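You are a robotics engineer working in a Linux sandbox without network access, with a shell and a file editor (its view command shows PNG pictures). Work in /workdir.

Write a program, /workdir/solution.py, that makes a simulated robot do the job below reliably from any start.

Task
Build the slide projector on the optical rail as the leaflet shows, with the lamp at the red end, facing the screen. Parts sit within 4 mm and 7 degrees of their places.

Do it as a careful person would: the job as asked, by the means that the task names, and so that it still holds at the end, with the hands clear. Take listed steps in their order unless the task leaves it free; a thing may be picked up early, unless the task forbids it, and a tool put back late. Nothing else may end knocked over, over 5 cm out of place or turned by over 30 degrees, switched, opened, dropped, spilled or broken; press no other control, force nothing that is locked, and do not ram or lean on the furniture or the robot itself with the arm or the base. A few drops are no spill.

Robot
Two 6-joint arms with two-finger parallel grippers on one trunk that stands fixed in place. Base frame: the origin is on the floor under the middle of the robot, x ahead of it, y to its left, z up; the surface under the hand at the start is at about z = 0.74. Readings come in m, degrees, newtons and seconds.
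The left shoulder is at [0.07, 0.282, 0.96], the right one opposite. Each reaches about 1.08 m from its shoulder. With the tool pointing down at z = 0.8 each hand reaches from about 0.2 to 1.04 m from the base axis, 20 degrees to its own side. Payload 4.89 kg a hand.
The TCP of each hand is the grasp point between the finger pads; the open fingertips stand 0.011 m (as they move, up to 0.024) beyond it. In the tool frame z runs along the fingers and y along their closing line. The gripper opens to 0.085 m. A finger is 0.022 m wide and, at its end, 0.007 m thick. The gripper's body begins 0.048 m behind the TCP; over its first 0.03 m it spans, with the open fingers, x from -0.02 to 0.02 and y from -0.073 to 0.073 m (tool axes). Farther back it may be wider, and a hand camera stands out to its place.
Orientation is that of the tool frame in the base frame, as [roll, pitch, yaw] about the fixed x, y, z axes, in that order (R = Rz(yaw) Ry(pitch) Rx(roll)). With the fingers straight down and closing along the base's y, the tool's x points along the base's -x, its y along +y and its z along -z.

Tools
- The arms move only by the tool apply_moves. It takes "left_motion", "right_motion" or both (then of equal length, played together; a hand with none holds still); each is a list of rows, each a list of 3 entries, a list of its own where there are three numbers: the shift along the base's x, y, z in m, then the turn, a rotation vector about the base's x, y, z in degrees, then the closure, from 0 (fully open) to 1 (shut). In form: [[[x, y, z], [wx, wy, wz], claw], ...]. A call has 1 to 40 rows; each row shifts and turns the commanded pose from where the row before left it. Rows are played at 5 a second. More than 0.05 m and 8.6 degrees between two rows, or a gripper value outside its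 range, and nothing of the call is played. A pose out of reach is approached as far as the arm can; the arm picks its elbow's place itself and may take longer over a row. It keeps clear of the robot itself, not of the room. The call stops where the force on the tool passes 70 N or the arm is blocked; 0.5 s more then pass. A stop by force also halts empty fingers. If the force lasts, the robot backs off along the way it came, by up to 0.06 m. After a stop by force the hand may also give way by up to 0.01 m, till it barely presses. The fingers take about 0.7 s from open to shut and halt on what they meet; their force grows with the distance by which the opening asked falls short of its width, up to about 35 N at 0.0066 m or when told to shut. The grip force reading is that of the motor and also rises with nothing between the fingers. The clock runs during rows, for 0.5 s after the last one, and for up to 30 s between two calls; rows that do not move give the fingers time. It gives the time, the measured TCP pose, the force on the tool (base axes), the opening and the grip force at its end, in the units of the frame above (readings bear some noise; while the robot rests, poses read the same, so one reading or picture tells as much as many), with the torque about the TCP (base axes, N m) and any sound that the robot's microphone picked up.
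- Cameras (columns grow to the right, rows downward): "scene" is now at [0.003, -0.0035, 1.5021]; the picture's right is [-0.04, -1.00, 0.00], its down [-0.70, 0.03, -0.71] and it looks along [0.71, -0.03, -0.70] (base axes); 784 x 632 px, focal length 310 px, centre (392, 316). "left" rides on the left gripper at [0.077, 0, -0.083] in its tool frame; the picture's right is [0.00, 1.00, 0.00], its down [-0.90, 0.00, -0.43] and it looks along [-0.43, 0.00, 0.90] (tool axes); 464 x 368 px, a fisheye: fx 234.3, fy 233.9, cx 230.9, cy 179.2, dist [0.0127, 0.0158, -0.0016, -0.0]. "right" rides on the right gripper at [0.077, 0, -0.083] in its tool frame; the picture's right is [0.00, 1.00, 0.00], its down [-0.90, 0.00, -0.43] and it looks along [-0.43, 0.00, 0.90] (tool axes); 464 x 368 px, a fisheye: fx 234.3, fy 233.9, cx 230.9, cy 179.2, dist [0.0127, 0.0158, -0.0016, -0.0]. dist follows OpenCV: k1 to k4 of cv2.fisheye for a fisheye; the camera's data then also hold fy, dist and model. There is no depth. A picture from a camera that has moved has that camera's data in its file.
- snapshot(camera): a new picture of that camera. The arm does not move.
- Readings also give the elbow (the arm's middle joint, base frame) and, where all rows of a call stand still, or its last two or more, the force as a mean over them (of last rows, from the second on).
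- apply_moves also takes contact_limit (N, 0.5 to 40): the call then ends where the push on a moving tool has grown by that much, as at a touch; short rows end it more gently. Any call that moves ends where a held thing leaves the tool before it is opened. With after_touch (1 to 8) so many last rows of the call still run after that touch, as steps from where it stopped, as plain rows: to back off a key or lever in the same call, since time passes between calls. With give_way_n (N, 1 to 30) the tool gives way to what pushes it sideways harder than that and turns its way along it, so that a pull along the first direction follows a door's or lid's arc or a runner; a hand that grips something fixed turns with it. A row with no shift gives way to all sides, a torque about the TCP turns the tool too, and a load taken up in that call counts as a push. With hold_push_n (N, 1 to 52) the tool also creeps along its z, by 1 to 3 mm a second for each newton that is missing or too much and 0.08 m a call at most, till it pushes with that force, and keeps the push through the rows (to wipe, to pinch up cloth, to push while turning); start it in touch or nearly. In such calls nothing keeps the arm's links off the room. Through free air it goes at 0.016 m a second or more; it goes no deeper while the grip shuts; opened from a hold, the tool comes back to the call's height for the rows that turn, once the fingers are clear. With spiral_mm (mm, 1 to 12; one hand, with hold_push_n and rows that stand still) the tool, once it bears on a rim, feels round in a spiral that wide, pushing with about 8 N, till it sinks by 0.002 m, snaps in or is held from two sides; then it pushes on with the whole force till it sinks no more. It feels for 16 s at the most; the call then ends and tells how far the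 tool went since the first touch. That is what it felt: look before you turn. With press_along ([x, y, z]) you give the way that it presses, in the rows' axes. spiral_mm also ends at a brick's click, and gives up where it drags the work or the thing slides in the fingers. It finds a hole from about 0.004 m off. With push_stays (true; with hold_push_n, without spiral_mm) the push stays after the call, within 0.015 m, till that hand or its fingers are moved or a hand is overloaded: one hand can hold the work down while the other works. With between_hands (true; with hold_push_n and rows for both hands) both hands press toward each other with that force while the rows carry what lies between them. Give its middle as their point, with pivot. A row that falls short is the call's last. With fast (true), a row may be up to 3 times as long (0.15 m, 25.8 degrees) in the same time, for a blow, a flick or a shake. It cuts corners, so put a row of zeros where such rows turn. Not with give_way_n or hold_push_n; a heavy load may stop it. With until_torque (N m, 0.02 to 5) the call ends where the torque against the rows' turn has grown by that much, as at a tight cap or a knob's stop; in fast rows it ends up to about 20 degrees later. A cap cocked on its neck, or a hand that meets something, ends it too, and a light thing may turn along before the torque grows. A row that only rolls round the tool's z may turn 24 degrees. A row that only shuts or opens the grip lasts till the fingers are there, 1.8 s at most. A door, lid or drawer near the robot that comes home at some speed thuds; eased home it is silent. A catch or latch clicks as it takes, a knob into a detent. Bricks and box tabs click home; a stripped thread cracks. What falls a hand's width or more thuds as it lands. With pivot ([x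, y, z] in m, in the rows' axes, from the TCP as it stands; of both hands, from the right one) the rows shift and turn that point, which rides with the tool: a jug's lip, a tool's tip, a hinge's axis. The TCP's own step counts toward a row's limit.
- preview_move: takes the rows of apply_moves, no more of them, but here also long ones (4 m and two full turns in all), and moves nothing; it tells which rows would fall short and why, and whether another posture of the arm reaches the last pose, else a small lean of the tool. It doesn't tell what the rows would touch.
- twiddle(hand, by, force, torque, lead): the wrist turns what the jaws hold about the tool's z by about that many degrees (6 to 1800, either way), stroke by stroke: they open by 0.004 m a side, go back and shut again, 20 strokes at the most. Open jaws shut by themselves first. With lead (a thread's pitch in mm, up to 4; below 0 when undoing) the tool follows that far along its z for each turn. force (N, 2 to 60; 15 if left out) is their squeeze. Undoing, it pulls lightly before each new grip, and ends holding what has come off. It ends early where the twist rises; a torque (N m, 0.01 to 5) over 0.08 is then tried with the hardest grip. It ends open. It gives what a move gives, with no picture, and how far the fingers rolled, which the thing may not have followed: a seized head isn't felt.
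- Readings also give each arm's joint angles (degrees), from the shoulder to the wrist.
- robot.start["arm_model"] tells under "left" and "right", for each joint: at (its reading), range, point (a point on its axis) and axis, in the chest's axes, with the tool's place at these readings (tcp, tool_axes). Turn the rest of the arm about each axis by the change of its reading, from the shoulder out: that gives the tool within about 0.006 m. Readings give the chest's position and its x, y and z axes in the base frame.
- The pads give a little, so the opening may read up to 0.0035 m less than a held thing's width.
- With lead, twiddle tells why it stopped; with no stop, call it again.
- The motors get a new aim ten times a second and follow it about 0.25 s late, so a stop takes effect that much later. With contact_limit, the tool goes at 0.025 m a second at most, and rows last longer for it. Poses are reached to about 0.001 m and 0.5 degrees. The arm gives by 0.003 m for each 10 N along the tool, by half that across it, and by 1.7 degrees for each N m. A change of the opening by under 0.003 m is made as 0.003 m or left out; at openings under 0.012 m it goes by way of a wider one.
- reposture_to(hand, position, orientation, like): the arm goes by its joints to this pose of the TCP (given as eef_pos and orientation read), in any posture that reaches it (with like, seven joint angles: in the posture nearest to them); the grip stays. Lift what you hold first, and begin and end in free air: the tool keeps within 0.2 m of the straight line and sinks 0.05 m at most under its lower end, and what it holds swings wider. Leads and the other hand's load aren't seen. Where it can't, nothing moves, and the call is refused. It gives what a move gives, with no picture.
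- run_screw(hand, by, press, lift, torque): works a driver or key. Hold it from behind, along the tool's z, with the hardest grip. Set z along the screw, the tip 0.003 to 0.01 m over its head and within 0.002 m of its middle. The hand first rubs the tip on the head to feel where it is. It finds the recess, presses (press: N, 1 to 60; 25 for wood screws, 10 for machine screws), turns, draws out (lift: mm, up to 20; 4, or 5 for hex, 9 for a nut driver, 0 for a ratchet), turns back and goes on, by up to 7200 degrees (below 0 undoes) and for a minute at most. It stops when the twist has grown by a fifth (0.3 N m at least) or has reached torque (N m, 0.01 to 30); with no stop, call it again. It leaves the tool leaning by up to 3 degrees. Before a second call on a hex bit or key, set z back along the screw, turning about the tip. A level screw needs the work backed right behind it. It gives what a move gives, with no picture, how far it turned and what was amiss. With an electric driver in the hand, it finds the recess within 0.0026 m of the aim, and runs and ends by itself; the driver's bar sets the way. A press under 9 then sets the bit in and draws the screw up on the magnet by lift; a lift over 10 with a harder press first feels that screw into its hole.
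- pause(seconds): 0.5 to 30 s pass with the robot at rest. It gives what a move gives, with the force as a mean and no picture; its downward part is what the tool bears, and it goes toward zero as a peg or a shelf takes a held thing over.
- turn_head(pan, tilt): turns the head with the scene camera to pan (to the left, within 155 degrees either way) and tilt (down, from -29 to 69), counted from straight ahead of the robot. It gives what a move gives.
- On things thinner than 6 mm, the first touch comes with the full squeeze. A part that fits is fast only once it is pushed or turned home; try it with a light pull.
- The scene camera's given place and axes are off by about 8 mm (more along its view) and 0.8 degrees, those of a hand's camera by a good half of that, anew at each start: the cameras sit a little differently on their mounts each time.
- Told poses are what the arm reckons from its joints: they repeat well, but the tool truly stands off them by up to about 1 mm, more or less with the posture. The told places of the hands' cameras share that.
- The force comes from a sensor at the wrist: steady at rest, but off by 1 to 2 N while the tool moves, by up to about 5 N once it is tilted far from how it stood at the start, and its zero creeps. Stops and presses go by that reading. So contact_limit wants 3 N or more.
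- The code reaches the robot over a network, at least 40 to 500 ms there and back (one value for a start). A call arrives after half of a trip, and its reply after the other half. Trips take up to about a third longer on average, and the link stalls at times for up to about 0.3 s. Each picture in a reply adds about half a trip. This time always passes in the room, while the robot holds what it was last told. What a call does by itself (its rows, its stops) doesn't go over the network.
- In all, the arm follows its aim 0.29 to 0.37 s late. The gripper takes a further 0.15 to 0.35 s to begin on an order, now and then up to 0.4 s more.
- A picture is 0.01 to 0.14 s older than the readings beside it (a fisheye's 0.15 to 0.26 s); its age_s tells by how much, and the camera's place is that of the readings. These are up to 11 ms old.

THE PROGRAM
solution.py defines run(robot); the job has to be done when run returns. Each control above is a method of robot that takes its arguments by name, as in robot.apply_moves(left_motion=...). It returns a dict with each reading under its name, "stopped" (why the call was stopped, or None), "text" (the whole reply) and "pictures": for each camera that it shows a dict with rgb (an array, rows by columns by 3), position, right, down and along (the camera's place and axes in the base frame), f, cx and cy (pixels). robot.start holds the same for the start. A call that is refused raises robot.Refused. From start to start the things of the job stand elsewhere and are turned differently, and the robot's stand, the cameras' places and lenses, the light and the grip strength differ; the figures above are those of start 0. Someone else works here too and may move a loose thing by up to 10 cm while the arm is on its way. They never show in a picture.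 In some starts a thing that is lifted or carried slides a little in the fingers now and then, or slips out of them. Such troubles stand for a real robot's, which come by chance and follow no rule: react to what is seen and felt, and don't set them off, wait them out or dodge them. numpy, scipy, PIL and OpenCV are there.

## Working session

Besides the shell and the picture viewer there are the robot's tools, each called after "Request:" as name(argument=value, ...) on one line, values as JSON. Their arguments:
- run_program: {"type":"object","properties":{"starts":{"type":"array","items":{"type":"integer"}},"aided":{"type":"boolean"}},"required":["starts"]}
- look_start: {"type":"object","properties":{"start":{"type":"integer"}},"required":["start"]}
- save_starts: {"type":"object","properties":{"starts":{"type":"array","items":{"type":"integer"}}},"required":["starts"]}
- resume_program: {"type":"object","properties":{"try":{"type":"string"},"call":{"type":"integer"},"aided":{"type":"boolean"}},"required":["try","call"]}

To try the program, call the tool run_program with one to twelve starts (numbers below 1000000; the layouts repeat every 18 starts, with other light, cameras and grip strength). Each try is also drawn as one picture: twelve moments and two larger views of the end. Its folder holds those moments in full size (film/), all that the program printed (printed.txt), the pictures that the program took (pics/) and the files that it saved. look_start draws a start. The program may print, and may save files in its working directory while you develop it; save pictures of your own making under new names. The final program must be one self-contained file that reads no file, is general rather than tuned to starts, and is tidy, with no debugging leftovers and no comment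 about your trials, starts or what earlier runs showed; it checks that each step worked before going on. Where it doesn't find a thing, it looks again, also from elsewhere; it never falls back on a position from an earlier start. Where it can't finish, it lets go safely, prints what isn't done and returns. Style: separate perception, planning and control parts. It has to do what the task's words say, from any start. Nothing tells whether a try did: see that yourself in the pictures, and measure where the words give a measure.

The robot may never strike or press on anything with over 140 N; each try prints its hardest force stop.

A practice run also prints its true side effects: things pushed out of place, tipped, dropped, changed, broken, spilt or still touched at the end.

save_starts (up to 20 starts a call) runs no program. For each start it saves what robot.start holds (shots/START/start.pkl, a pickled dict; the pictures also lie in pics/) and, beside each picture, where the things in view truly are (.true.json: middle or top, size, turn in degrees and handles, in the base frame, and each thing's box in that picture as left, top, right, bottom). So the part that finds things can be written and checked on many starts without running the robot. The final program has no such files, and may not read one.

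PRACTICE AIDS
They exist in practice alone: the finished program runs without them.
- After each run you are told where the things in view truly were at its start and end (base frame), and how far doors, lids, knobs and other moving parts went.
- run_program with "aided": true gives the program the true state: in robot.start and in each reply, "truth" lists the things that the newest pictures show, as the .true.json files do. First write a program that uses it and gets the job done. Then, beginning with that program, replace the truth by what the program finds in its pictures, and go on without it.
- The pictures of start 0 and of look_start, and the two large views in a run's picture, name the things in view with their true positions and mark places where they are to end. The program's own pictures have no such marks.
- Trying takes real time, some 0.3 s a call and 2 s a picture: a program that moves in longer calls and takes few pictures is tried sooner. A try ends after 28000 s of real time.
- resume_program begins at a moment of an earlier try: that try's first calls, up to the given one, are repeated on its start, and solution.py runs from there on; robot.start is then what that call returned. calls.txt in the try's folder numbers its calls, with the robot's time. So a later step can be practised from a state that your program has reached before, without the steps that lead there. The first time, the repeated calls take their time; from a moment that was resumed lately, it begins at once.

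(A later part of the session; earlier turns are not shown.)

Request:
run_program(starts=[3026,3033,3034,3035,3036,3037,3038,3039,3040,3041])

```text
start 3026: the program ran to its end; ended at 1089 s after 385 calls; force stops 0; side effects: none; picture: runs/032_start3026/film.png
truly, at the start (base frame, m): optical rail middle [0.92, 0.112, 0.766], turned 169.0 degrees; projector lamp middle [0.934, 0.323, 0.796], turned -88.0 degrees; slot holder middle [0.804, 0.319, 0.793], turned -88.0 degrees; slot holder middle [0.93, 0.425, 0.793], turned -88.0 degrees; projection screen middle [0.8, 0.419, 0.807], turned -88.0 degrees; colour filter middle [0.839, -0.244, 0.776], turned -91.0 degrees; arrow slide middle [0.838, -0.309, 0.776], turned -91.0 degrees; mounted lens middle [0.84, -0.179, 0.776], turned -91.0 degrees; optics post tray middle [0.872, 0.372, 0.753], turned -88.0 degrees; clock reset key middle [0.6, 0.81, 0.783], slid to -0.0 (shut 0.0, open 0.003); black player clock key middle [0.655, 0.81, 0.786], slid to -0.0 (shut 0.0, open 0.003); white player clock key middle [0.545, 0.81, 0.786], slid to -0.0 (shut 0.0, open 0.003); chess clock middle [0.6, 0.81, 0.752], turned 180.0 degrees
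truly, at the end (base frame, m): optical rail middle [0.92, 0.112, 0.766], turned 169.0 degrees; projector lamp middle [1.041, 0.089, 0.815], turned 168.0 degrees; slot holder middle [0.876, 0.12, 0.812], turned -11.0 degrees; slot holder middle [0.955, 0.105, 0.812], turned 169.0 degrees; projection screen middle [0.787, 0.137, 0.826], turned 169.0 degrees; colour filter middle [1.022, 0.094, 0.851], turned 168.0 degrees; arrow slide middle [0.955, 0.106, 0.851], turned 169.0 degrees; mounted lens middle [0.876, 0.121, 0.851], turned 169.0 degrees; empty can middle [0.46, -0.61, 0.957], turned 180.0 degrees; empty can middle [0.545, -0.61, 0.957], turned 180.0 degrees
truly, parts that move: clock reset key slides from 0 (shut) to 3 (open) mm: -0 at the start, -0 to -0 on the way, -0 at the end; black player clock key slides from 0 (shut) to 3 (open) mm: -0 at the start, -0 to -0 on the way, -0 at the end; white player clock key slides from 0 (shut) to 3 (open) mm: -0 at the start, -0 to -0 on the way, -0 at the end; sandwich press switch turns from -7 (shut) to 7 (open) degrees: -7 at the start, -7 to -7 on the way, -7 at the end
Setback: the lamp does not get to its seat
The projector is built.

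start 3033: the program ran to its end; ended at 900 s after 290 calls; force stops 0; side effects: none; picture: runs/032_start3033/film.png
truly, at the start (base frame, m): optical rail middle [0.813, 0.031, 0.766], turned -132.0 degrees; projector lamp middle [0.825, 0.288, 0.796], turned -89.0 degrees; slot holder middle [0.695, 0.288, 0.793], turned -89.0 degrees; slot holder middle [0.824, 0.39, 0.793], turned -89.0 degrees; projection screen middle [0.694, 0.388, 0.807], turned -89.0 degrees; colour filter middle [0.754, -0.297, 0.776], turned -89.0 degrees; arrow slide middle [0.755, -0.362, 0.776], turned -89.0 degrees; mounted lens middle [0.752, -0.232, 0.776], turned -89.0 degrees; optics post tray middle [0.764, 0.339, 0.753], turned -89.0 degrees; optics mount tray middle [0.794, -0.296, 0.751], turned -89.0 degrees
truly, at the end (base frame, m): optical rail middle [0.813, 0.031, 0.766], turned -132.0 degrees; projector lamp middle [0.895, 0.123, 0.815], turned -132.0 degrees; slot holder middle [0.837, 0.057, 0.812], turned 48.0 degrees; slot holder middle [0.783, -0.002, 0.812], turned -132.0 degrees; projection screen middle [0.723, -0.069, 0.826], turned -132.0 degrees; colour filter middle [0.882, 0.108, 0.852], turned 48.0 degrees; arrow slide middle [0.837, 0.058, 0.851], turned 48.0 degrees; mounted lens middle [0.784, -0.002, 0.851], turned -132.0 degrees; empty can middle [0.445, -0.66, 0.957], turned 180.0 degrees; empty can middle [0.36, -0.66, 0.957], turned 180.0 degrees
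truly, parts that move: sandwich press switch turns from -7 (shut) to 7 (open) degrees: -7 at the start, -7 to -7 on the way, -7 at the end; black player clock key slides from 0 (shut) to 3 (open) mm: -0 at the start, -0 to -0 on the way, -0 at the end; clock reset key slides from 0 (shut) to 3 (open) mm: -0 at the start, -0 to -0 on the way, -0 at the end
Setback: the lamp slipped out of the fingers
The projector is built.

start 3034: the program ran to its end; ended at 734 s after 259 calls; force stops 0; side effects: none; picture: runs/032_start3034/film.png
truly, at the start (base frame, m): optical rail middle [0.854, 0.062, 0.766], turned -23.0 degrees; projector lamp middle [0.926, 0.305, 0.775], turned -62.0 degrees; slot holder middle [0.761, 0.345, 0.793], turned -90.0 degrees; slot holder middle [0.891, 0.445, 0.793], turned -90.0 degrees; projection screen middle [0.761, 0.445, 0.807], turned -90.0 degrees; colour filter middle [0.769, -0.24, 0.776], turned -91.0 degrees; arrow slide middle [0.768, -0.305, 0.776], turned -91.0 degrees; mounted lens middle [0.77, -0.175, 0.776], turned -91.0 degrees; optics mount tray middle [0.809, -0.24, 0.751], turned -91.0 degrees; optics post tray middle [0.831, 0.395, 0.753], turned -90.0 degrees; black player clock key middle [0.605, 0.81, 0.786], slid to -0.0 (shut 0.0, open 0.003)
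truly, at the end (base frame, m): optical rail middle [0.854, 0.062, 0.766], turned -23.0 degrees; projector lamp middle [0.74, 0.109, 0.815], turned -22.0 degrees; slot holder middle [0.895, 0.045, 0.812], turned 158.0 degrees; slot holder middle [0.822, 0.075, 0.812], turned 157.0 degrees; projection screen middle [0.978, 0.01, 0.826], turned 157.0 degrees; colour filter middle [0.758, 0.102, 0.851], turned -22.0 degrees; arrow slide middle [0.822, 0.076, 0.851], turned -23.0 degrees; mounted lens middle [0.896, 0.045, 0.851], turned -22.0 degrees; empty can middle [0.41, -0.61, 0.957], turned 180.0 degrees; empty can middle [0.495, -0.61, 0.957], turned 180.0 degrees
truly, parts that move: black player clock key slides from 0 (shut) to 3 (open) mm: -0 at the start, -0 to -0 on the way, -0 at the end; sandwich press switch turns from -7 (shut) to 7 (open) degrees: -7 at the start, -7 to -7 on the way, -7 at the end; clock reset key slides from 0 (shut) to 3 (open) mm: -0 at the start, -0 to -0 on the way, -0 at the end
The projector is built.

start 3035: the program ran to its end; ended at 742 s after 256 calls; force stops 0; side effects: none; picture: runs/032_start3035/film.png
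truly, at the start (base frame, m): optical rail middle [0.77, 0.031, 0.766], turned -14.0 degrees; projector lamp middle [0.834, 0.296, 0.796], turned -93.0 degrees; slot holder middle [0.705, 0.306, 0.793], turned -93.0 degrees; slot holder middle [0.84, 0.398, 0.793], turned -93.0 degrees; projection screen middle [0.71, 0.406, 0.807], turned -93.0 degrees; colour filter middle [0.732, -0.294, 0.776], turned -89.0 degrees; arrow slide middle [0.733, -0.359, 0.776], turned -89.0 degrees; mounted lens middle [0.732, -0.229, 0.776], turned -89.0 degrees; optics post tray middle [0.777, 0.352, 0.753], turned -93.0 degrees; optics mount tray middle [0.772, -0.293, 0.751], turned -89.0 degrees
truly, at the end (base frame, m): optical rail middle [0.77, 0.031, 0.766], turned -14.0 degrees; projector lamp middle [0.651, 0.06, 0.815], turned -14.0 degrees; slot holder middle [0.736, 0.039, 0.812], turned 166.0 degrees; slot holder middle [0.814, 0.02, 0.812], turned 166.0 degrees; projection screen middle [0.901, -0.002, 0.826], turned 166.0 degrees; colour filter middle [0.67, 0.056, 0.851], turned -14.0 degrees; arrow slide middle [0.737, 0.04, 0.851], turned -14.0 degrees; mounted lens middle [0.814, 0.02, 0.851], turned -13.0 degrees; empty can middle [0.445, -0.66, 0.957], turned 180.0 degrees; empty can middle [0.36, -0.66, 0.957], turned 180.0 degrees
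truly, parts that move: black player clock key slides from 0 (shut) to 3 (open) mm: -0 at the start, -0 to -0 on the way, -0 at the end; clock reset key slides from 0 (shut) to 3 (open) mm: -0 at the start, -0 to -0 on the way, -0 at the end; white player clock key slides from 0 (shut) to 3 (open) mm: -0 at the start, -0 to -0 on the way, -0 at the end
The projector is built.

start 3036: the program ran to its end; ended at 790 s after 281 calls; force stops 0; side effects: none; picture: runs/032_start3036/film.png
truly, at the start (base frame, m): optical rail middle [0.904, 0.097, 0.766], turned 141.0 degrees; projector lamp middle [1.031, 0.408, 0.771], turned -175.0 degrees; slot holder middle [0.822, 0.382, 0.793], turned -89.0 degrees; slot holder middle [0.949, 0.484, 0.793], turned -89.0 degrees; projection screen middle [0.819, 0.481, 0.807], turned -89.0 degrees; colour filter middle [0.845, -0.183, 0.776], turned -93.0 degrees; arrow slide middle [0.841, -0.247, 0.776], turned -93.0 degrees; mounted lens middle [0.848, -0.118, 0.776], turned -93.0 degrees; optics mount tray middle [0.885, -0.185, 0.751], turned -93.0 degrees; optics post tray middle [0.89, 0.433, 0.753], turned -89.0 degrees
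truly, at the end (base frame, m): optical rail middle [0.904, 0.097, 0.766], turned 141.0 degrees; projector lamp middle [1.0, 0.02, 0.815], turned 142.0 degrees; slot holder middle [0.869, 0.126, 0.812], turned 140.0 degrees; slot holder middle [0.931, 0.076, 0.812], turned 141.0 degrees; projection screen middle [0.8, 0.183, 0.826], turned -39.0 degrees; colour filter middle [0.984, 0.032, 0.851], turned -38.0 degrees; arrow slide middle [0.931, 0.076, 0.851], turned -38.0 degrees; mounted lens middle [0.869, 0.126, 0.851], turned -39.0 degrees; empty can middle [0.46, -0.56, 0.957], turned 180.0 degrees; empty can middle [0.545, -0.56, 0.957], turned 180.0 degrees
truly, parts that move: sandwich press switch turns from -7 (shut) to 7 (open) degrees: -7 at the start, -7 to -7 on the way, -7 at the end; black player clock key slides from 0 (shut) to 3 (open) mm: -0 at the start, -0 to -0 on the way, -0 at the end; clock reset key slides from 0 (shut) to 3 (open) mm: -0 at the start, -0 to -0 on the way, -0 at the end
The projector is built.

start 3037: the program ran to its end; ended at 731 s after 263 calls; force stops 0; side effects: none; picture: runs/032_start3037/film.png
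truly, at the start (base frame, m): optical rail middle [0.797, -0.079, 0.766], turned 35.0 degrees; projector lamp middle [0.914, 0.216, 0.771], turned 172.0 degrees; slot holder middle [0.705, 0.199, 0.793], turned -90.0 degrees; slot holder middle [0.835, 0.299, 0.793], turned -90.0 degrees; projection screen middle [0.705, 0.299, 0.807], turned -90.0 degrees; colour filter middle [0.731, -0.38, 0.776], turned -94.0 degrees; arrow slide middle [0.727, -0.445, 0.776], turned -94.0 degrees; mounted lens middle [0.735, -0.316, 0.776], turned -94.0 degrees; white player clock key middle [0.445, 0.66, 0.786], slid to -0.0 (shut 0.0, open 0.003); clock reset key middle [0.5, 0.66, 0.783], slid to -0.0 (shut 0.0, open 0.003); black player clock key middle [0.555, 0.66, 0.786], slid to -0.0 (shut 0.0, open 0.003); chess clock middle [0.5, 0.66, 0.752], turned 180.0 degrees; optics mount tray middle [0.771, -0.383, 0.751], turned -94.0 degrees
truly, at the end (base frame, m): optical rail middle [0.797, -0.079, 0.766], turned 35.0 degrees; projector lamp middle [0.697, -0.149, 0.815], turned 35.0 degrees; slot holder middle [0.769, -0.099, 0.812], turned -145.0 degrees; slot holder middle [0.834, -0.053, 0.812], turned -145.0 degrees; projection screen middle [0.908, -0.001, 0.826], turned -145.0 degrees; colour filter middle [0.713, -0.138, 0.851], turned -144.0 degrees; arrow slide middle [0.769, -0.098, 0.851], turned -145.0 degrees; mounted lens middle [0.835, -0.053, 0.851], turned -145.0 degrees; empty can middle [0.445, -0.76, 0.957], turned 180.0 degrees; empty can middle [0.36, -0.76, 0.957], turned 180.0 degrees; white player clock key middle [0.445, 0.66, 0.786], slid to -0.0 (shut 0.0, open 0.003); clock reset key middle [0.5, 0.66, 0.783], slid to -0.0 (shut 0.0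, open 0.003); black player clock key middle [0.555, 0.66, 0.786], slid to -0.0 (shut 0.0, open 0.003); chess clock middle [0.5, 0.66, 0.752], turned 180.0 degrees
truly, parts that move: white player clock key slides from 0 (shut) to 3 (open) mm: -0 at the start, -0 to -0 on the way, -0 at the end; clock reset key slides from 0 (shut) to 3 (open) mm: -0 at the start, -0 to -0 on the way, -0 at the end; black player clock key slides from 0 (shut) to 3 (open) mm: -0 at the start, -0 to -0 on the way, -0 at the end; sandwich press switch turns from -7 (shut) to 7 (open) degrees: -7 at the start, -7 to -7 on the way, -7 at the end
The projector is built.

start 3038: the program ran to its end; ended at 719 s after 256 calls; force stops 0; side effects: none; picture: runs/032_start3038/film.png
truly, at the start (base frame, m): optical rail middle [0.786, 0.066, 0.766], turned -21.0 degrees; projector lamp middle [0.85, 0.321, 0.796], turned -89.0 degrees; slot holder middle [0.72, 0.321, 0.793], turned -89.0 degrees; slot holder middle [0.848, 0.423, 0.793], turned -89.0 degrees; projection screen middle [0.718, 0.421, 0.807], turned -89.0 degrees; colour filter middle [0.735, -0.245, 0.776], turned -89.0 degrees; arrow slide middle [0.736, -0.31, 0.776], turned -89.0 degrees; mounted lens middle [0.734, -0.18, 0.776], turned -89.0 degrees; optics post tray middle [0.789, 0.372, 0.753], turned -89.0 degrees; optics mount tray middle [0.775, -0.244, 0.751], turned -89.0 degrees
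truly, at the end (base frame, m): optical rail middle [0.786, 0.066, 0.766], turned -21.0 degrees; projector lamp middle [0.671, 0.11, 0.815], turned -21.0 degrees; slot holder middle [0.753, 0.079, 0.812], turned 159.0 degrees; slot holder middle [0.828, 0.05, 0.812], turned 159.0 degrees; projection screen middle [0.912, 0.017, 0.826], turned 159.0 degrees; colour filter middle [0.689, 0.103, 0.851], turned -21.0 degrees; arrow slide middle [0.754, 0.079, 0.851], turned -21.0 degrees; mounted lens middle [0.828, 0.05, 0.851], turned -20.0 degrees; empty can middle [0.445, -0.61, 0.957], turned 180.0 degrees; empty can middle [0.36, -0.61, 0.957], turned 180.0 degrees
truly, parts that move: sandwich press switch turns from -7 (shut) to 7 (open) degrees: -7 at the start, -7 to -7 on the way, -7 at the end; black player clock key slides from 0 (shut) to 3 (open) mm: -0 at the start, -0 to -0 on the way, -0 at the end
The projector is built.

start 3039: the program ran to its end; ended at 836 s after 263 calls; force stops 0; side effects: none; picture: runs/032_start3039/film.png
truly, at the start (base frame, m): optical rail middle [0.801, 0.08, 0.766], turned -3.0 degrees; projector lamp middle [0.841, 0.352, 0.796], turned -94.0 degrees; slot holder middle [0.711, 0.363, 0.793], turned -94.0 degrees; slot holder middle [0.848, 0.454, 0.793], turned -94.0 degrees; projection screen middle [0.718, 0.463, 0.807], turned -94.0 degrees; colour filter middle [0.744, -0.23, 0.776], turned -91.0 degrees; arrow slide middle [0.743, -0.295, 0.776], turned -91.0 degrees; mounted lens middle [0.745, -0.165, 0.776], turned -91.0 degrees; optics post tray middle [0.785, 0.408, 0.753], turned -94.0 degrees; optics mount tray middle [0.784, -0.231, 0.751], turned -91.0 degrees
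truly, at the end (base frame, m): optical rail middle [0.801, 0.08, 0.766], turned -3.0 degrees; projector lamp middle [0.678, 0.086, 0.815], turned -3.0 degrees; slot holder middle [0.767, 0.081, 0.812], turned 177.0 degrees; slot holder middle [0.847, 0.077, 0.812], turned 177.0 degrees; projection screen middle [0.936, 0.072, 0.826], turned 177.0 degrees; colour filter middle [0.698, 0.085, 0.851], turned -3.0 degrees; arrow slide middle [0.766, 0.081, 0.851], turned -3.0 degrees; mounted lens middle [0.847, 0.077, 0.851], turned 177.0 degrees; empty can middle [0.445, -0.61, 0.957], turned 180.0 degrees; empty can middle [0.36, -0.61, 0.957], turned 180.0 degrees
truly, parts that move: sandwich press switch turns from -7 (shut) to 7 (open) degrees: -7 at the start, -7 to -7 on the way, -7 at the end; black player clock key slides from 0 (shut) to 3 (open) mm: -0 at the start, -0 to -0 on the way, -0 at the end; clock reset key slides from 0 (shut) to 3 (open) mm: -0 at the start, -0 to -0 on the way, -0 at the end; white player clock key slides from 0 (shut) to 3 (open) mm: -0 at the start, -0 to -0 on the way, -0 at the end
The projector is built.

start 3040: the program ran to its end; ended at 690 s after 255 calls; force stops 0; side effects: none; picture: runs/032_start3040/film.png
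truly, at the start (base frame, m): optical rail middle [0.816, 0.02, 0.766], turned 164.0 degrees; projector lamp middle [0.832, 0.326, 0.796], turned -93.0 degrees; slot holder middle [0.702, 0.335, 0.793], turned -93.0 degrees; slot holder middle [0.838, 0.428, 0.793], turned -93.0 degrees; projection screen middle [0.708, 0.435, 0.807], turned -93.0 degrees; colour filter middle [0.74, -0.298, 0.776], turned -90.0 degrees; arrow slide middle [0.74, -0.363, 0.776], turned -90.0 degrees; mounted lens middle [0.74, -0.233, 0.776], turned -90.0 degrees; optics mount tray middle [0.78, -0.298, 0.751], turned -90.0 degrees; optics post tray middle [0.775, 0.381, 0.753], turned -93.0 degrees
truly, at the end (base frame, m): optical rail middle [0.816, 0.02, 0.766], turned 164.0 degrees; projector lamp middle [0.934, -0.014, 0.815], turned 164.0 degrees; slot holder middle [0.85, 0.01, 0.812], turned 164.0 degrees; slot holder middle [0.773, 0.033, 0.812], turned 164.0 degrees; projection screen middle [0.686, 0.058, 0.826], turned 164.0 degrees; colour filter middle [0.915, -0.009, 0.851], turned -16.0 degrees; arrow slide middle [0.85, 0.009, 0.851], turned -16.0 degrees; mounted lens middle [0.773, 0.033, 0.851], turned -16.0 degrees; empty can middle [0.445, -0.66, 0.957], turned 180.0 degrees; empty can middle [0.36, -0.66, 0.957], turned 180.0 degrees
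truly, parts that move: sandwich press switch turns from -7 (shut) to 7 (open) degrees: -7 at the start, -7 to -7 on the way, -7 at the end; black player clock key slides from 0 (shut) to 3 (open) mm: -0 at the start, -0 to -0 on the way, -0 at the end; clock reset key slides from 0 (shut) to 3 (open) mm: -0 at the start, -0 to -0 on the way, -0 at the end; white player clock key slides from 0 (shut) to 3 (open) mm: -0 at the start, -0 to -0 on the way, -0 at the end
The projector is built.

start 3041: the program ran to its end; ended at 739 s after 272 calls; force stops 0; side effects: none; picture: runs/032_start3041/film.png
truly, at the start (base frame, m): optical rail middle [0.79, 0.078, 0.766], turned -113.0 degrees; projector lamp middle [0.933, 0.289, 0.775], turned -62.0 degrees; slot holder middle [0.767, 0.342, 0.793], turned -89.0 degrees; slot holder middle [0.896, 0.443, 0.793], turned -89.0 degrees; projection screen middle [0.766, 0.442, 0.807], turned -89.0 degrees; colour filter middle [0.794, -0.249, 0.776], turned -92.0 degrees; arrow slide middle [0.792, -0.314, 0.776], turned -92.0 degrees; mounted lens middle [0.795, -0.184, 0.776], turned -92.0 degrees; optics mount tray middle [0.834, -0.25, 0.751], turned -92.0 degrees; optics post tray middle [0.837, 0.393, 0.753], turned -89.0 degrees
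truly, at the end (base frame, m): optical rail middle [0.79, 0.078, 0.766], turned -113.0 degrees; projector lamp middle [0.839, 0.191, 0.815], turned -114.0 degrees; slot holder middle [0.772, 0.037, 0.812], turned -113.0 degrees; slot holder middle [0.804, 0.11, 0.812], turned -113.0 degrees; projection screen middle [0.736, -0.046, 0.826], turned -113.0 degrees; colour filter middle [0.831, 0.173, 0.851], turned 66.0 degrees; arrow slide middle [0.805, 0.11, 0.851], turned 66.0 degrees; mounted lens middle [0.772, 0.036, 0.851], turned -113.0 degrees; empty can middle [0.41, -0.61, 0.957], turned 180.0 degrees; empty can middle [0.495, -0.61, 0.957], turned 180.0 degrees
truly, parts that move: sandwich press switch turns from -7 (shut) to 7 (open) degrees: -7 at the start, -7 to -7 on the way, -7 at the end; black player clock key slides from 0 (shut) to 3 (open) mm: -0 at the start, -0 to -0 on the way, -0 at the end; clock reset key slides from 0 (shut) to 3 (open) mm: -0 at the start, -0 to -0 on the way, -0 at the end
The projector is built.
```

```bash
cd /workdir && cat > dev/meas.py <<'E'
import numpy as np
SEAT=np.array([-123,-35,45,135,-103,-35,45])
def measure(D):
    for s,(r,ps) in D.items():
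        a=np.radians(r[2]);u=np.array([np.cos(a),np.sin(a)]); ps=np.array(ps)
        d=np.linalg.norm((ps[:,:2]-r[:2])*1e3-SEAT[:,None]*u,axis=1); m=np.array([360]+[180]*6)
        print(s,'worst mm',d.max().round(1),'worst deg',abs((ps[:,2]-r[2]+m/2)%m-m/2).max())
E
cd dev; python3 - <<'E'
from meas import *
measure({
3026:((.92,.112,169),[(1.041,.089,168),(.955,.105,169),(.876,.12,-11),(.787,.137,169),(1.022,.094,168),(.955,.106,169),(.876,.121,169)]),
3033:((.813,.031,-132),[(.895,.123,-132),(.837,.057,48),(.783,-.002,-132),(.723,-.069,-132),(.882,.108,48),(.837,.058,48),(.784,-.002,-132)]),
3034:((.854,.062,-23),[(.74,.109,-22),(.822,.075,157),(.895,.045,158),(.978,.01,157),(.758,.102,-22),(.822,.076,-23),(.896,.045,-22)]),
3035:((.77,.031,-14),[(.651,.06,-14),(.736,.039,166),(.814,.02,166),(.901,-.002,166),(.67,.056,-14),(.737,.04,-14),(.814,.02,-13)]),
3036:((.904,.097,141),[(1.0,.02,142),(.931,.076,141),(.869,.126,140),(.8,.183,-39),(.984,.032,-38),(.931,.076,-38),(.869,.126,-39)]),
3037:((.797,-.079,35),[(.697,-.149,35),(.769,-.099,-145),(.834,-.053,-145),(.908,-.001,-145),(.713,-.138,-144),(.769,-.098,-145),(.835,-.053,-145)]),
3038:((.786,.066,-21),[(.671,.11,-21),(.753,.079,159),(.828,.05,159),(.912,.017,159),(.689,.103,-21),(.754,.079,-21),(.828,.05,-20)]),
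3039:((.801,.08,-3),[(.678,.086,-3),(.767,.081,177),(.847,.077,177),(.936,.072,177),(.698,.085,-3),(.766,.081,-3),(.847,.077,177)]),
3040:((.816,.02,164),[(.934,-.014,164),(.85,.01,164),(.773,.033,164),(.686,.058,164),(.915,-.009,-16),(.85,.009,-16),(.773,.033,-16)]),
3041:((.79,.078,-113),[(.839,.191,-114),(.804,.11,-113),(.772,.037,-113),(.736,-.046,-113),(.831,.173,66),(.805,.11,66),(.772,.036,-113)]),
})
E
```

```text
3026 worst mm 1.9 worst deg 1.0
3033 worst mm 1.2 worst deg 0.0
3034 worst mm 1.3 worst deg 1.0
3035 worst mm 1.1 worst deg 1.0
3036 worst mm 1.4 worst deg 1.0
3037 worst mm 1.3 worst deg 1.0
3038 worst mm 0.8 worst deg 1.0
3039 worst mm 1.3 worst deg 0.0
3040 worst mm 1.4 worst deg 0.0
3041 worst mm 1.3 worst deg 1.0
```

Request:
run_program(starts=[3024,3025,3027,3028,3029,3030,3031,3032,3044,3062])

```text
start 3024: the program ran to its end; ended at 799 s after 277 calls; force stops 0; side effects: none; picture: runs/033_start3024/film.png
truly, at the start (base frame, m): optical rail middle [0.855, 0.003, 0.766], turned -8.0 degrees; projector lamp middle [0.973, 0.327, 0.771], turned -141.0 degrees; slot holder middle [0.763, 0.266, 0.793], turned -90.0 degrees; slot holder middle [0.894, 0.366, 0.793], turned -90.0 degrees; projection screen middle [0.764, 0.366, 0.807], turned -90.0 degrees; colour filter middle [0.769, -0.302, 0.776], turned -94.0 degrees; arrow slide middle [0.765, -0.367, 0.776], turned -94.0 degrees; mounted lens middle [0.774, -0.238, 0.776], turned -94.0 degrees; optics mount tray middle [0.809, -0.305, 0.751], turned -94.0 degrees
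truly, at the end (base frame, m): optical rail middle [0.855, 0.003, 0.766], turned -8.0 degrees; projector lamp middle [0.733, 0.02, 0.815], turned -8.0 degrees; slot holder middle [0.9, -0.003, 0.812], turned 173.0 degrees; slot holder middle [0.82, 0.008, 0.812], turned 172.0 degrees; projection screen middle [0.989, -0.015, 0.826], turned 172.0 degrees; colour filter middle [0.753, 0.017, 0.851], turned -7.0 degrees; arrow slide middle [0.821, 0.009, 0.851], turned -8.0 degrees; mounted lens middle [0.9, -0.004, 0.851], turned -7.0 degrees; empty can middle [0.41, -0.71, 0.957], turned 180.0 degrees; empty can middle [0.495, -0.71, 0.957], turned 180.0 degrees; white player clock key middle [0.495, 0.71, 0.786], slid to -0.0 (shut 0.0, open 0.003)
truly, parts that move: white player clock key slides from 0 (shut) to 3 (open) mm: -0 at the start, -0 to -0 on the way, -0 at the end; black player clock key slides from 0 (shut) to 3 (open) mm: -0 at the start, -0 to -0 on the way, -0 at the end; clock reset key slides from 0 (shut) to 3 (open) mm: -0 at the start, -0 to -0 on the way, -0 at the end
The projector is built.

start 3025: the program ran to its end; ended at 793 s after 260 calls; force stops 0; side effects: none; picture: runs/033_start3025/film.png
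truly, at the start (base frame, m): optical rail middle [0.86, 0.02, 0.766], turned 25.0 degrees; projector lamp middle [0.948, 0.333, 0.771], turned 170.0 degrees; slot holder middle [0.748, 0.34, 0.793], turned -96.0 degrees; slot holder middle [0.888, 0.425, 0.793], turned -96.0 degrees; projection screen middle [0.759, 0.44, 0.807], turned -96.0 degrees; colour filter middle [0.795, -0.259, 0.776], turned -93.0 degrees; arrow slide middle [0.792, -0.324, 0.776], turned -93.0 degrees; mounted lens middle [0.799, -0.194, 0.776], turned -93.0 degrees; white player clock key middle [0.495, 0.76, 0.786], slid to -0.0 (shut 0.0, open 0.003); clock reset key middle [0.55, 0.76, 0.783], slid to -0.0 (shut 0.0, open 0.003); chess clock middle [0.55, 0.76, 0.752], turned 180.0 degrees; black player clock key middle [0.605, 0.76, 0.786], slid to -0.0 (shut 0.0, open 0.003)
truly, at the end (base frame, m): optical rail middle [0.86, 0.02, 0.766], turned 25.0 degrees; projector lamp middle [0.748, -0.032, 0.815], turned 25.0 degrees; slot holder middle [0.828, 0.005, 0.812], turned -156.0 degrees; slot holder middle [0.901, 0.038, 0.812], turned -155.0 degrees; projection screen middle [0.982, 0.076, 0.826], turned -155.0 degrees; colour filter middle [0.766, -0.024, 0.851], turned -156.0 degrees; arrow slide middle [0.828, 0.004, 0.851], turned 24.0 degrees; mounted lens middle [0.901, 0.038, 0.851], turned -155.0 degrees; empty can middle [0.41, -0.66, 0.957], turned 180.0 degrees; empty can middle [0.495, -0.66, 0.957], turned 180.0 degrees
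truly, parts that move: white player clock key slides from 0 (shut) to 3 (open) mm: -0 at the start, -0 to -0 on the way, -0 at the end; clock reset key slides from 0 (shut) to 3 (open) mm: -0 at the start, -0 to -0 on the way, -0 at the end; black player clock key slides from 0 (shut) to 3 (open) mm: -0 at the start, -0 to -0 on the way, -0 at the end; sandwich press switch turns from -7 (shut) to 7 (open) degrees: -7 at the start, -7 to -7 on the way, -7 at the end
The projector is built.

start 3027: the program ran to its end; ended at 784 s after 269 calls; force stops 0; side effects: none; picture: runs/033_start3027/film.png
truly, at the start (base frame, m): optical rail middle [0.894, -0.043, 0.766], turned -53.0 degrees; projector lamp middle [0.943, 0.217, 0.796], turned -89.0 degrees; slot holder middle [0.813, 0.218, 0.793], turned -89.0 degrees; slot holder middle [0.942, 0.319, 0.793], turned -89.0 degrees; projection screen middle [0.812, 0.318, 0.807], turned -89.0 degrees; colour filter middle [0.848, -0.344, 0.776], turned -91.0 degrees; arrow slide middle [0.848, -0.409, 0.776], turned -91.0 degrees; mounted lens middle [0.849, -0.279, 0.776], turned -91.0 degrees; optics post tray middle [0.882, 0.269, 0.753], turned -89.0 degrees; optics mount tray middle [0.888, -0.344, 0.751], turned -91.0 degrees
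truly, at the end (base frame, m): optical rail middle [0.894, -0.043, 0.766], turned -53.0 degrees; projector lamp middle [0.82, 0.056, 0.815], turned -53.0 degrees; slot holder middle [0.921, -0.079, 0.812], turned 127.0 degrees; slot holder middle [0.873, -0.015, 0.812], turned 127.0 degrees; projection screen middle [0.976, -0.151, 0.826], turned -52.0 degrees; colour filter middle [0.832, 0.04, 0.851], turned -54.0 degrees; arrow slide middle [0.873, -0.015, 0.851], turned -53.0 degrees; mounted lens middle [0.922, -0.078, 0.851], turned -53.0 degrees; empty can middle [0.46, -0.71, 0.957], turned 180.0 degrees; empty can middle [0.545, -0.71, 0.957], turned 180.0 degrees; white player clock key middle [0.545, 0.71, 0.786], slid to -0.0 (shut 0.0, open 0.003)
truly, parts that move: white player clock key slides from 0 (shut) to 3 (open) mm: -0 at the start, -0 to -0 on the way, -0 at the end; black player clock key slides from 0 (shut) to 3 (open) mm: -0 at the start, -0 to -0 on the way, -0 at the end; sandwich press switch turns from -7 (shut) to 7 (open) degrees: -7 at the start, -7 to -7 on the way, -7 at the end
The projector is built.

start 3028: the program ran to its end; ended at 721 s after 266 calls; force stops 0; side effects: none; picture: runs/033_start3028/film.png
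truly, at the start (base frame, m): optical rail middle [0.834, 0.125, 0.766], turned -159.0 degrees; projector lamp middle [0.879, 0.368, 0.796], turned -92.0 degrees; slot holder middle [0.749, 0.374, 0.793], turned -92.0 degrees; slot holder middle [0.882, 0.47, 0.793], turned -92.0 degrees; projection screen middle [0.752, 0.474, 0.807], turned -92.0 degrees; colour filter middle [0.777, -0.304, 0.776], turned -85.0 degrees; arrow slide middle [0.783, -0.369, 0.776], turned -85.0 degrees; mounted lens middle [0.772, -0.24, 0.776], turned -85.0 degrees; optics post tray middle [0.821, 0.422, 0.753], turned -92.0 degrees
truly, at the end (base frame, m): optical rail middle [0.834, 0.125, 0.766], turned -159.0 degrees; projector lamp middle [0.949, 0.169, 0.815], turned -159.0 degrees; slot holder middle [0.792, 0.108, 0.812], turned -159.0 degrees; slot holder middle [0.867, 0.137, 0.812], turned -159.0 degrees; projection screen middle [0.708, 0.075, 0.826], turned -159.0 degrees; colour filter middle [0.93, 0.162, 0.851], turned 22.0 degrees; arrow slide middle [0.867, 0.138, 0.851], turned 21.0 degrees; mounted lens middle [0.792, 0.107, 0.851], turned -159.0 degrees; empty can middle [0.41, -0.61, 0.957], turned 180.0 degrees; empty can middle [0.495, -0.61, 0.957], turned 180.0 degrees
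truly, parts that move: sandwich press switch turns from -7 (shut) to 7 (open) degrees: -7 at the start, -7 to -7 on the way, -7 at the end; black player clock key slides from 0 (shut) to 3 (open) mm: -0 at the start, -0 to -0 on the way, -0 at the end; clock reset key slides from 0 (shut) to 3 (open) mm: -0 at the start, -0 to -0 on the way, -0 at the end; white player clock key slides from 0 (shut) to 3 (open) mm: -0 at the start, -0 to -0 on the way, -0 at the end
The projector is built.

start 3029: the program ran to its end; ended at 1007 s after 350 calls; force stops 0; side effects: none; picture: runs/033_start3029/film.png
truly, at the start (base frame, m): optical rail middle [0.789, -0.046, 0.766], turned -170.0 degrees; projector lamp middle [0.848, 0.262, 0.796], turned -88.0 degrees; slot holder middle [0.718, 0.26, 0.793], turned -88.0 degrees; slot holder middle [0.846, 0.364, 0.793], turned -88.0 degrees; projection screen middle [0.716, 0.36, 0.807], turned -88.0 degrees; colour filter middle [0.748, -0.276, 0.776], turned -93.0 degrees; arrow slide middle [0.745, -0.341, 0.776], turned -93.0 degrees; mounted lens middle [0.751, -0.211, 0.776], turned -93.0 degrees; optics mount tray middle [0.788, -0.278, 0.751], turned -93.0 degrees; optics post tray middle [0.787, 0.312, 0.753], turned -88.0 degrees
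truly, at the end (base frame, m): optical rail middle [0.789, -0.046, 0.766], turned -170.0 degrees; projector lamp middle [0.91, -0.024, 0.815], turned -170.0 degrees; slot holder middle [0.823, -0.04, 0.812], turned 10.0 degrees; slot holder middle [0.744, -0.053, 0.812], turned -170.0 degrees; projection screen middle [0.656, -0.069, 0.826], turned -170.0 degrees; colour filter middle [0.89, -0.028, 0.851], turned 11.0 degrees; arrow slide middle [0.823, -0.04, 0.851], turned 10.0 degrees; mounted lens middle [0.744, -0.053, 0.851], turned 11.0 degrees; empty can middle [0.445, -0.66, 0.957], turned 180.0 degrees; empty can middle [0.36, -0.66, 0.957], turned 180.0 degrees
truly, parts that move: sandwich press switch turns from -7 (shut) to 7 (open) degrees: -7 at the start, -7 to -7 on the way, -7 at the end; black player clock key slides from 0 (shut) to 3 (open) mm: -0 at the start, -0 to -0 on the way, -0 at the end
Setback: the colour filter slipped out of the fingers
Setback: the colour filter slipped out of the fingers
The projector is built.

start 3030: the program ran to its end; ended at 733 s after 257 calls; force stops 0; side effects: none; picture: runs/033_start3030/film.png
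truly, at the start (base frame, m): optical rail middle [0.788, -0.021, 0.766], turned -14.0 degrees; projector lamp middle [0.846, 0.2, 0.796], turned -91.0 degrees; slot holder middle [0.716, 0.204, 0.793], turned -91.0 degrees; slot holder middle [0.848, 0.302, 0.793], turned -91.0 degrees; projection screen middle [0.718, 0.304, 0.807], turned -91.0 degrees; colour filter middle [0.731, -0.469, 0.776], turned -83.0 degrees; arrow slide middle [0.739, -0.533, 0.776], turned -83.0 degrees; mounted lens middle [0.722, -0.404, 0.776], turned -83.0 degrees; optics post tray middle [0.787, 0.253, 0.753], turned -91.0 degrees; optics mount tray middle [0.77, -0.464, 0.751], turned -83.0 degrees
truly, at the end (base frame, m): optical rail middle [0.788, -0.021, 0.766], turned -14.0 degrees; projector lamp middle [0.669, 0.009, 0.815], turned -14.0 degrees; slot holder middle [0.754, -0.013, 0.812], turned -14.0 degrees; slot holder middle [0.832, -0.033, 0.812], turned 167.0 degrees; projection screen middle [0.919, -0.054, 0.826], turned 165.0 degrees; colour filter middle [0.688, 0.004, 0.851], turned -15.0 degrees; arrow slide middle [0.754, -0.013, 0.851], turned -15.0 degrees; mounted lens middle [0.831, -0.033, 0.851], turned -13.0 degrees; empty can middle [0.445, -0.76, 0.957], turned 180.0 degrees; empty can middle [0.36, -0.76, 0.957], turned 180.0 degrees; white player clock key middle [0.445, 0.66, 0.786], slid to -0.0 (shut 0.0, open 0.003); clock reset key middle [0.5, 0.66, 0.783], slid to -0.0 (shut 0.0, open 0.003); black player clock key middle [0.555, 0.66, 0.786], slid to -0.0 (shut 0.0, open 0.003); chess clock middle [0.5, 0.66, 0.752], turned 180.0 degrees
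truly, parts that move: white player clock key slides from 0 (shut) to 3 (open) mm: -0 at the start, -0 to -0 on the way, -0 at the end; clock reset key slides from 0 (shut) to 3 (open) mm: -0 at the start, -0 to -0 on the way, -0 at the end; black player clock key slides from 0 (shut) to 3 (open) mm: -0 at the start, -0 to -0 on the way, -0 at the end
The projector is built.

start 3031: the program ran to its end; ended at 740 s after 271 calls; force stops 0; side effects: none; picture: runs/033_start3031/film.png
truly, at the start (base frame, m): optical rail middle [0.9, -0.051, 0.766], turned -46.0 degrees; projector lamp middle [0.93, 0.255, 0.796], turned -93.0 degrees; slot holder middle [0.8, 0.265, 0.793], turned -93.0 degrees; slot holder middle [0.935, 0.357, 0.793], turned -93.0 degrees; projection screen middle [0.806, 0.365, 0.807], turned -93.0 degrees; colour filter middle [0.843, -0.359, 0.776], turned -90.0 degrees; arrow slide middle [0.843, -0.424, 0.776], turned -90.0 degrees; mounted lens middle [0.844, -0.294, 0.776], turned -90.0 degrees; optics post tray middle [0.873, 0.311, 0.753], turned -93.0 degrees; optics mount tray middle [0.883, -0.359, 0.751], turned -90.0 degrees; empty can middle [0.545, -0.71, 0.957], turned 180.0 degrees; clock reset key middle [0.6, 0.71, 0.783], slid to -0.0 (shut 0.0, open 0.003); black player clock key middle [0.655, 0.71, 0.786], slid to -0.0 (shut 0.0, open 0.003); white player clock key middle [0.545, 0.71, 0.786], slid to -0.0 (shut 0.0, open 0.003)
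truly, at the end (base frame, m): optical rail middle [0.9, -0.051, 0.766], turned -46.0 degrees; projector lamp middle [0.815, 0.039, 0.815], turned -46.0 degrees; slot holder middle [0.931, -0.083, 0.812], turned 134.0 degrees; slot holder middle [0.875, -0.025, 0.812], turned 134.0 degrees; projection screen middle [0.993, -0.148, 0.826], turned -46.0 degrees; colour filter middle [0.828, 0.024, 0.851], turned -47.0 degrees; arrow slide middle [0.875, -0.026, 0.851], turned -46.0 degrees; mounted lens middle [0.932, -0.083, 0.851], turned -46.0 degrees; empty can middle [0.46, -0.71, 0.957], turned 180.0 degrees; empty can middle [0.545, -0.71, 0.957], turned 180.0 degrees; white player clock key middle [0.545, 0.71, 0.786], slid to -0.0 (shut 0.0, open 0.003)
truly, parts that move: clock reset key slides from 0 (shut) to 3 (open) mm: -0 at the start, -0 to -0 on the way, -0 at the end; black player clock key slides from 0 (shut) to 3 (open) mm: -0 at the start, -0 to -0 on the way, -0 at the end; white player clock key slides from 0 (shut) to 3 (open) mm: -0 at the start, -0 to -0 on the way, -0 at the end
The projector is built.

start 3032: the program ran to its end; ended at 814 s after 273 calls; force stops 0; side effects: none; picture: runs/033_start3032/film.png
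truly, at the start (base frame, m): optical rail middle [0.846, -0.057, 0.766], turned -45.0 degrees; projector lamp middle [0.998, 0.186, 0.774], turned 131.0 degrees; slot holder middle [0.806, 0.21, 0.793], turned -90.0 degrees; slot holder middle [0.936, 0.309, 0.793], turned -90.0 degrees; projection screen middle [0.806, 0.31, 0.807], turned -90.0 degrees; colour filter middle [0.837, -0.386, 0.776], turned -91.0 degrees; arrow slide middle [0.836, -0.451, 0.776], turned -91.0 degrees; mounted lens middle [0.837, -0.321, 0.776], turned -91.0 degrees; white player clock key middle [0.545, 0.66, 0.786], slid to -0.0 (shut 0.0, open 0.003); clock reset key middle [0.6, 0.66, 0.783], slid to -0.0 (shut 0.0, open 0.003); chess clock middle [0.6, 0.66, 0.752], turned 180.0 degrees; black player clock key middle [0.655, 0.66, 0.786], slid to -0.0 (shut 0.0, open 0.003); optics mount tray middle [0.877, -0.386, 0.751], turned -91.0 degrees
truly, at the end (base frame, m): optical rail middle [0.846, -0.057, 0.766], turned -45.0 degrees; projector lamp middle [0.759, 0.03, 0.815], turned -46.0 degrees; slot holder middle [0.877, -0.089, 0.812], turned 135.0 degrees; slot holder middle [0.821, -0.032, 0.812], turned 135.0 degrees; projection screen middle [0.941, -0.153, 0.826], turned 134.0 degrees; colour filter middle [0.773, 0.016, 0.851], turned -46.0 degrees; arrow slide middle [0.822, -0.032, 0.851], turned -45.0 degrees; mounted lens middle [0.877, -0.089, 0.851], turned -45.0 degrees; empty can middle [0.46, -0.76, 0.957], turned 180.0 degrees; empty can middle [0.545, -0.76, 0.957], turned 180.0 degrees; white player clock key middle [0.545, 0.66, 0.786], slid to -0.0 (shut 0.0, open 0.003); clock reset key middle [0.6, 0.66, 0.783], slid to -0.0 (shut 0.0, open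 0.003)
truly, parts that move: white player clock key slides from 0 (shut) to 3 (open) mm: -0 at the start, -0 to -0 on the way, -0 at the end; clock reset key slides from 0 (shut) to 3 (open) mm: -0 at the start, -0 to -0 on the way, -0 at the end; black player clock key slides from 0 (shut) to 3 (open) mm: -0 at the start, -0 to -0 on the way, -0 at the end
The projector is built.

start 3044: the program ran to its end; ended at 943 s after 345 calls; force stops 0; side effects: none; picture: runs/033_start3044/film.png
truly, at the start (base frame, m): optical rail middle [0.92, 0.112, 0.766], turned 169.0 degrees; projector lamp middle [0.934, 0.323, 0.796], turned -88.0 degrees; slot holder middle [0.804, 0.319, 0.793], turned -88.0 degrees; slot holder middle [0.93, 0.425, 0.793], turned -88.0 degrees; projection screen middle [0.8, 0.419, 0.807], turned -88.0 degrees; colour filter middle [0.839, -0.244, 0.776], turned -91.0 degrees; arrow slide middle [0.838, -0.309, 0.776], turned -91.0 degrees; mounted lens middle [0.84, -0.179, 0.776], turned -91.0 degrees; optics post tray middle [0.872, 0.372, 0.753], turned -88.0 degrees
truly, at the end (base frame, m): optical rail middle [0.92, 0.112, 0.766], turned 169.0 degrees; projector lamp middle [1.042, 0.089, 0.815], turned 169.0 degrees; slot holder middle [0.876, 0.12, 0.812], turned 170.0 degrees; slot holder middle [0.955, 0.106, 0.812], turned 169.0 degrees; projection screen middle [0.788, 0.136, 0.826], turned 170.0 degrees; colour filter middle [1.022, 0.093, 0.851], turned 168.0 degrees; arrow slide middle [0.955, 0.105, 0.851], turned 169.0 degrees; mounted lens middle [0.876, 0.119, 0.851], turned 170.0 degrees; empty can middle [0.46, -0.61, 0.957], turned 180.0 degrees; empty can middle [0.545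, -0.61, 0.957], turned 180.0 degrees
truly, parts that move: sandwich press switch turns from -7 (shut) to 7 (open) degrees: -7 at the start, -7 to -7 on the way, -7 at the end; black player clock key slides from 0 (shut) to 3 (open) mm: -0 at the start, -0 to -0 on the way, -0 at the end
The projector is built.

start 3062: the program ran to its end; ended at 970 s after 358 calls; force stops 0; side effects: none; picture: runs/033_start3062/film.png
truly, at the start (base frame, m): optical rail middle [0.92, 0.112, 0.766], turned 169.0 degrees; projector lamp middle [0.934, 0.323, 0.796], turned -88.0 degrees; slot holder middle [0.804, 0.319, 0.793], turned -88.0 degrees; slot holder middle [0.93, 0.425, 0.793], turned -88.0 degrees; projection screen middle [0.8, 0.419, 0.807], turned -88.0 degrees; colour filter middle [0.839, -0.244, 0.776], turned -91.0 degrees; arrow slide middle [0.838, -0.309, 0.776], turned -91.0 degrees; mounted lens middle [0.84, -0.179, 0.776], turned -91.0 degrees; optics post tray middle [0.872, 0.372, 0.753], turned -88.0 degrees
truly, at the end (base frame, m): optical rail middle [0.92, 0.112, 0.766], turned 169.0 degrees; projector lamp middle [1.041, 0.089, 0.815], turned 169.0 degrees; slot holder middle [0.876, 0.12, 0.812], turned 169.0 degrees; slot holder middle [0.955, 0.106, 0.812], turned 169.0 degrees; projection screen middle [0.788, 0.137, 0.826], turned 169.0 degrees; colour filter middle [1.022, 0.093, 0.851], turned 169.0 degrees; arrow slide middle [0.955, 0.106, 0.851], turned 169.0 degrees; mounted lens middle [0.876, 0.121, 0.851], turned 169.0 degrees; empty can middle [0.46, -0.61, 0.957], turned 180.0 degrees; empty can middle [0.545, -0.61, 0.957], turned 180.0 degrees
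truly, parts that move: sandwich press switch turns from -7 (shut) to 7 (open) degrees: -7 at the start, -7 to -7 on the way, -7 at the end; black player clock key slides from 0 (shut) to 3 (open) mm: -0 at the start, -0 to -0 on the way, -0 at the end; clock reset key slides from 0 (shut) to 3 (open) mm: -0 at the start, -0 to -0 on the way, -0 at the end
The projector is built.
```

```bash
cd /workdir && cmp solution.py dev/final_032.py && echo same_as_final && cmp solution.py runs/033_start3062/solution.py && echo same_as_last_run; python3 -m py_compile solution.py && echo compiles; wc -l solution.py; grep -nE "truth|open\(|np\.load|pickle|imread|imwrite|\.save\(|TODO|DEBUG" solution.py | head -20; ls runs | tail -22
```

```text
same_as_final
same_as_last_run
compiles
2013 solution.py
030_start2018
031_start2018
032_start3026
032_start3033
032_start3034
032_start3035
032_start3036
032_start3037
032_start3038
032_start3039
032_start3040
032_start3041
033_start3024
033_start3025
033_start3027
033_start3028
033_start3029
033_start3030
033_start3031
033_start3032
033_start3044
033_start3062
```

```bash
cd /workdir && for d in $(ls -d runs/032_* runs/033_* 2>/dev/null); do echo "== $d $(cmp -s solution.py $d/solution.py && echo same)"; cat $d/printed.txt | tail -6; done; ls runs/033_start3062
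```

```text
== runs/032_start3026 same
Setback: the lamp does not get to its seat
The projector is built.
== runs/032_start3033 same
Setback: the lamp slipped out of the fingers
The projector is built.
== runs/032_start3034 same
The projector is built.
== runs/032_start3035 same
The projector is built.
== runs/032_start3036 same
The projector is built.
== runs/032_start3037 same
The projector is built.
== runs/032_start3038 same
The projector is built.
== runs/032_start3039 same
The projector is built.
== runs/032_start3040 same
The projector is built.
== runs/032_start3041 same
The projector is built.
== runs/033_start3024 same
The projector is built.
== runs/033_start3025 same
The projector is built.
== runs/033_start3027 same
The projector is built.
== runs/033_start3028 same
The projector is built.
== runs/033_start3029 same
Setback: the colour filter slipped out of the fingers
Setback: the colour filter slipped out of the fingers
The projector is built.
== runs/033_start3030 same
The projector is built.
== runs/033_start3031 same
The projector is built.
== runs/033_start3032 same
The projector is built.
== runs/033_start3044 same
The projector is built.
== runs/033_start3062 same
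The projector is built.
calls.txt
film
film.png
pics
printed.txt
solution.py
```

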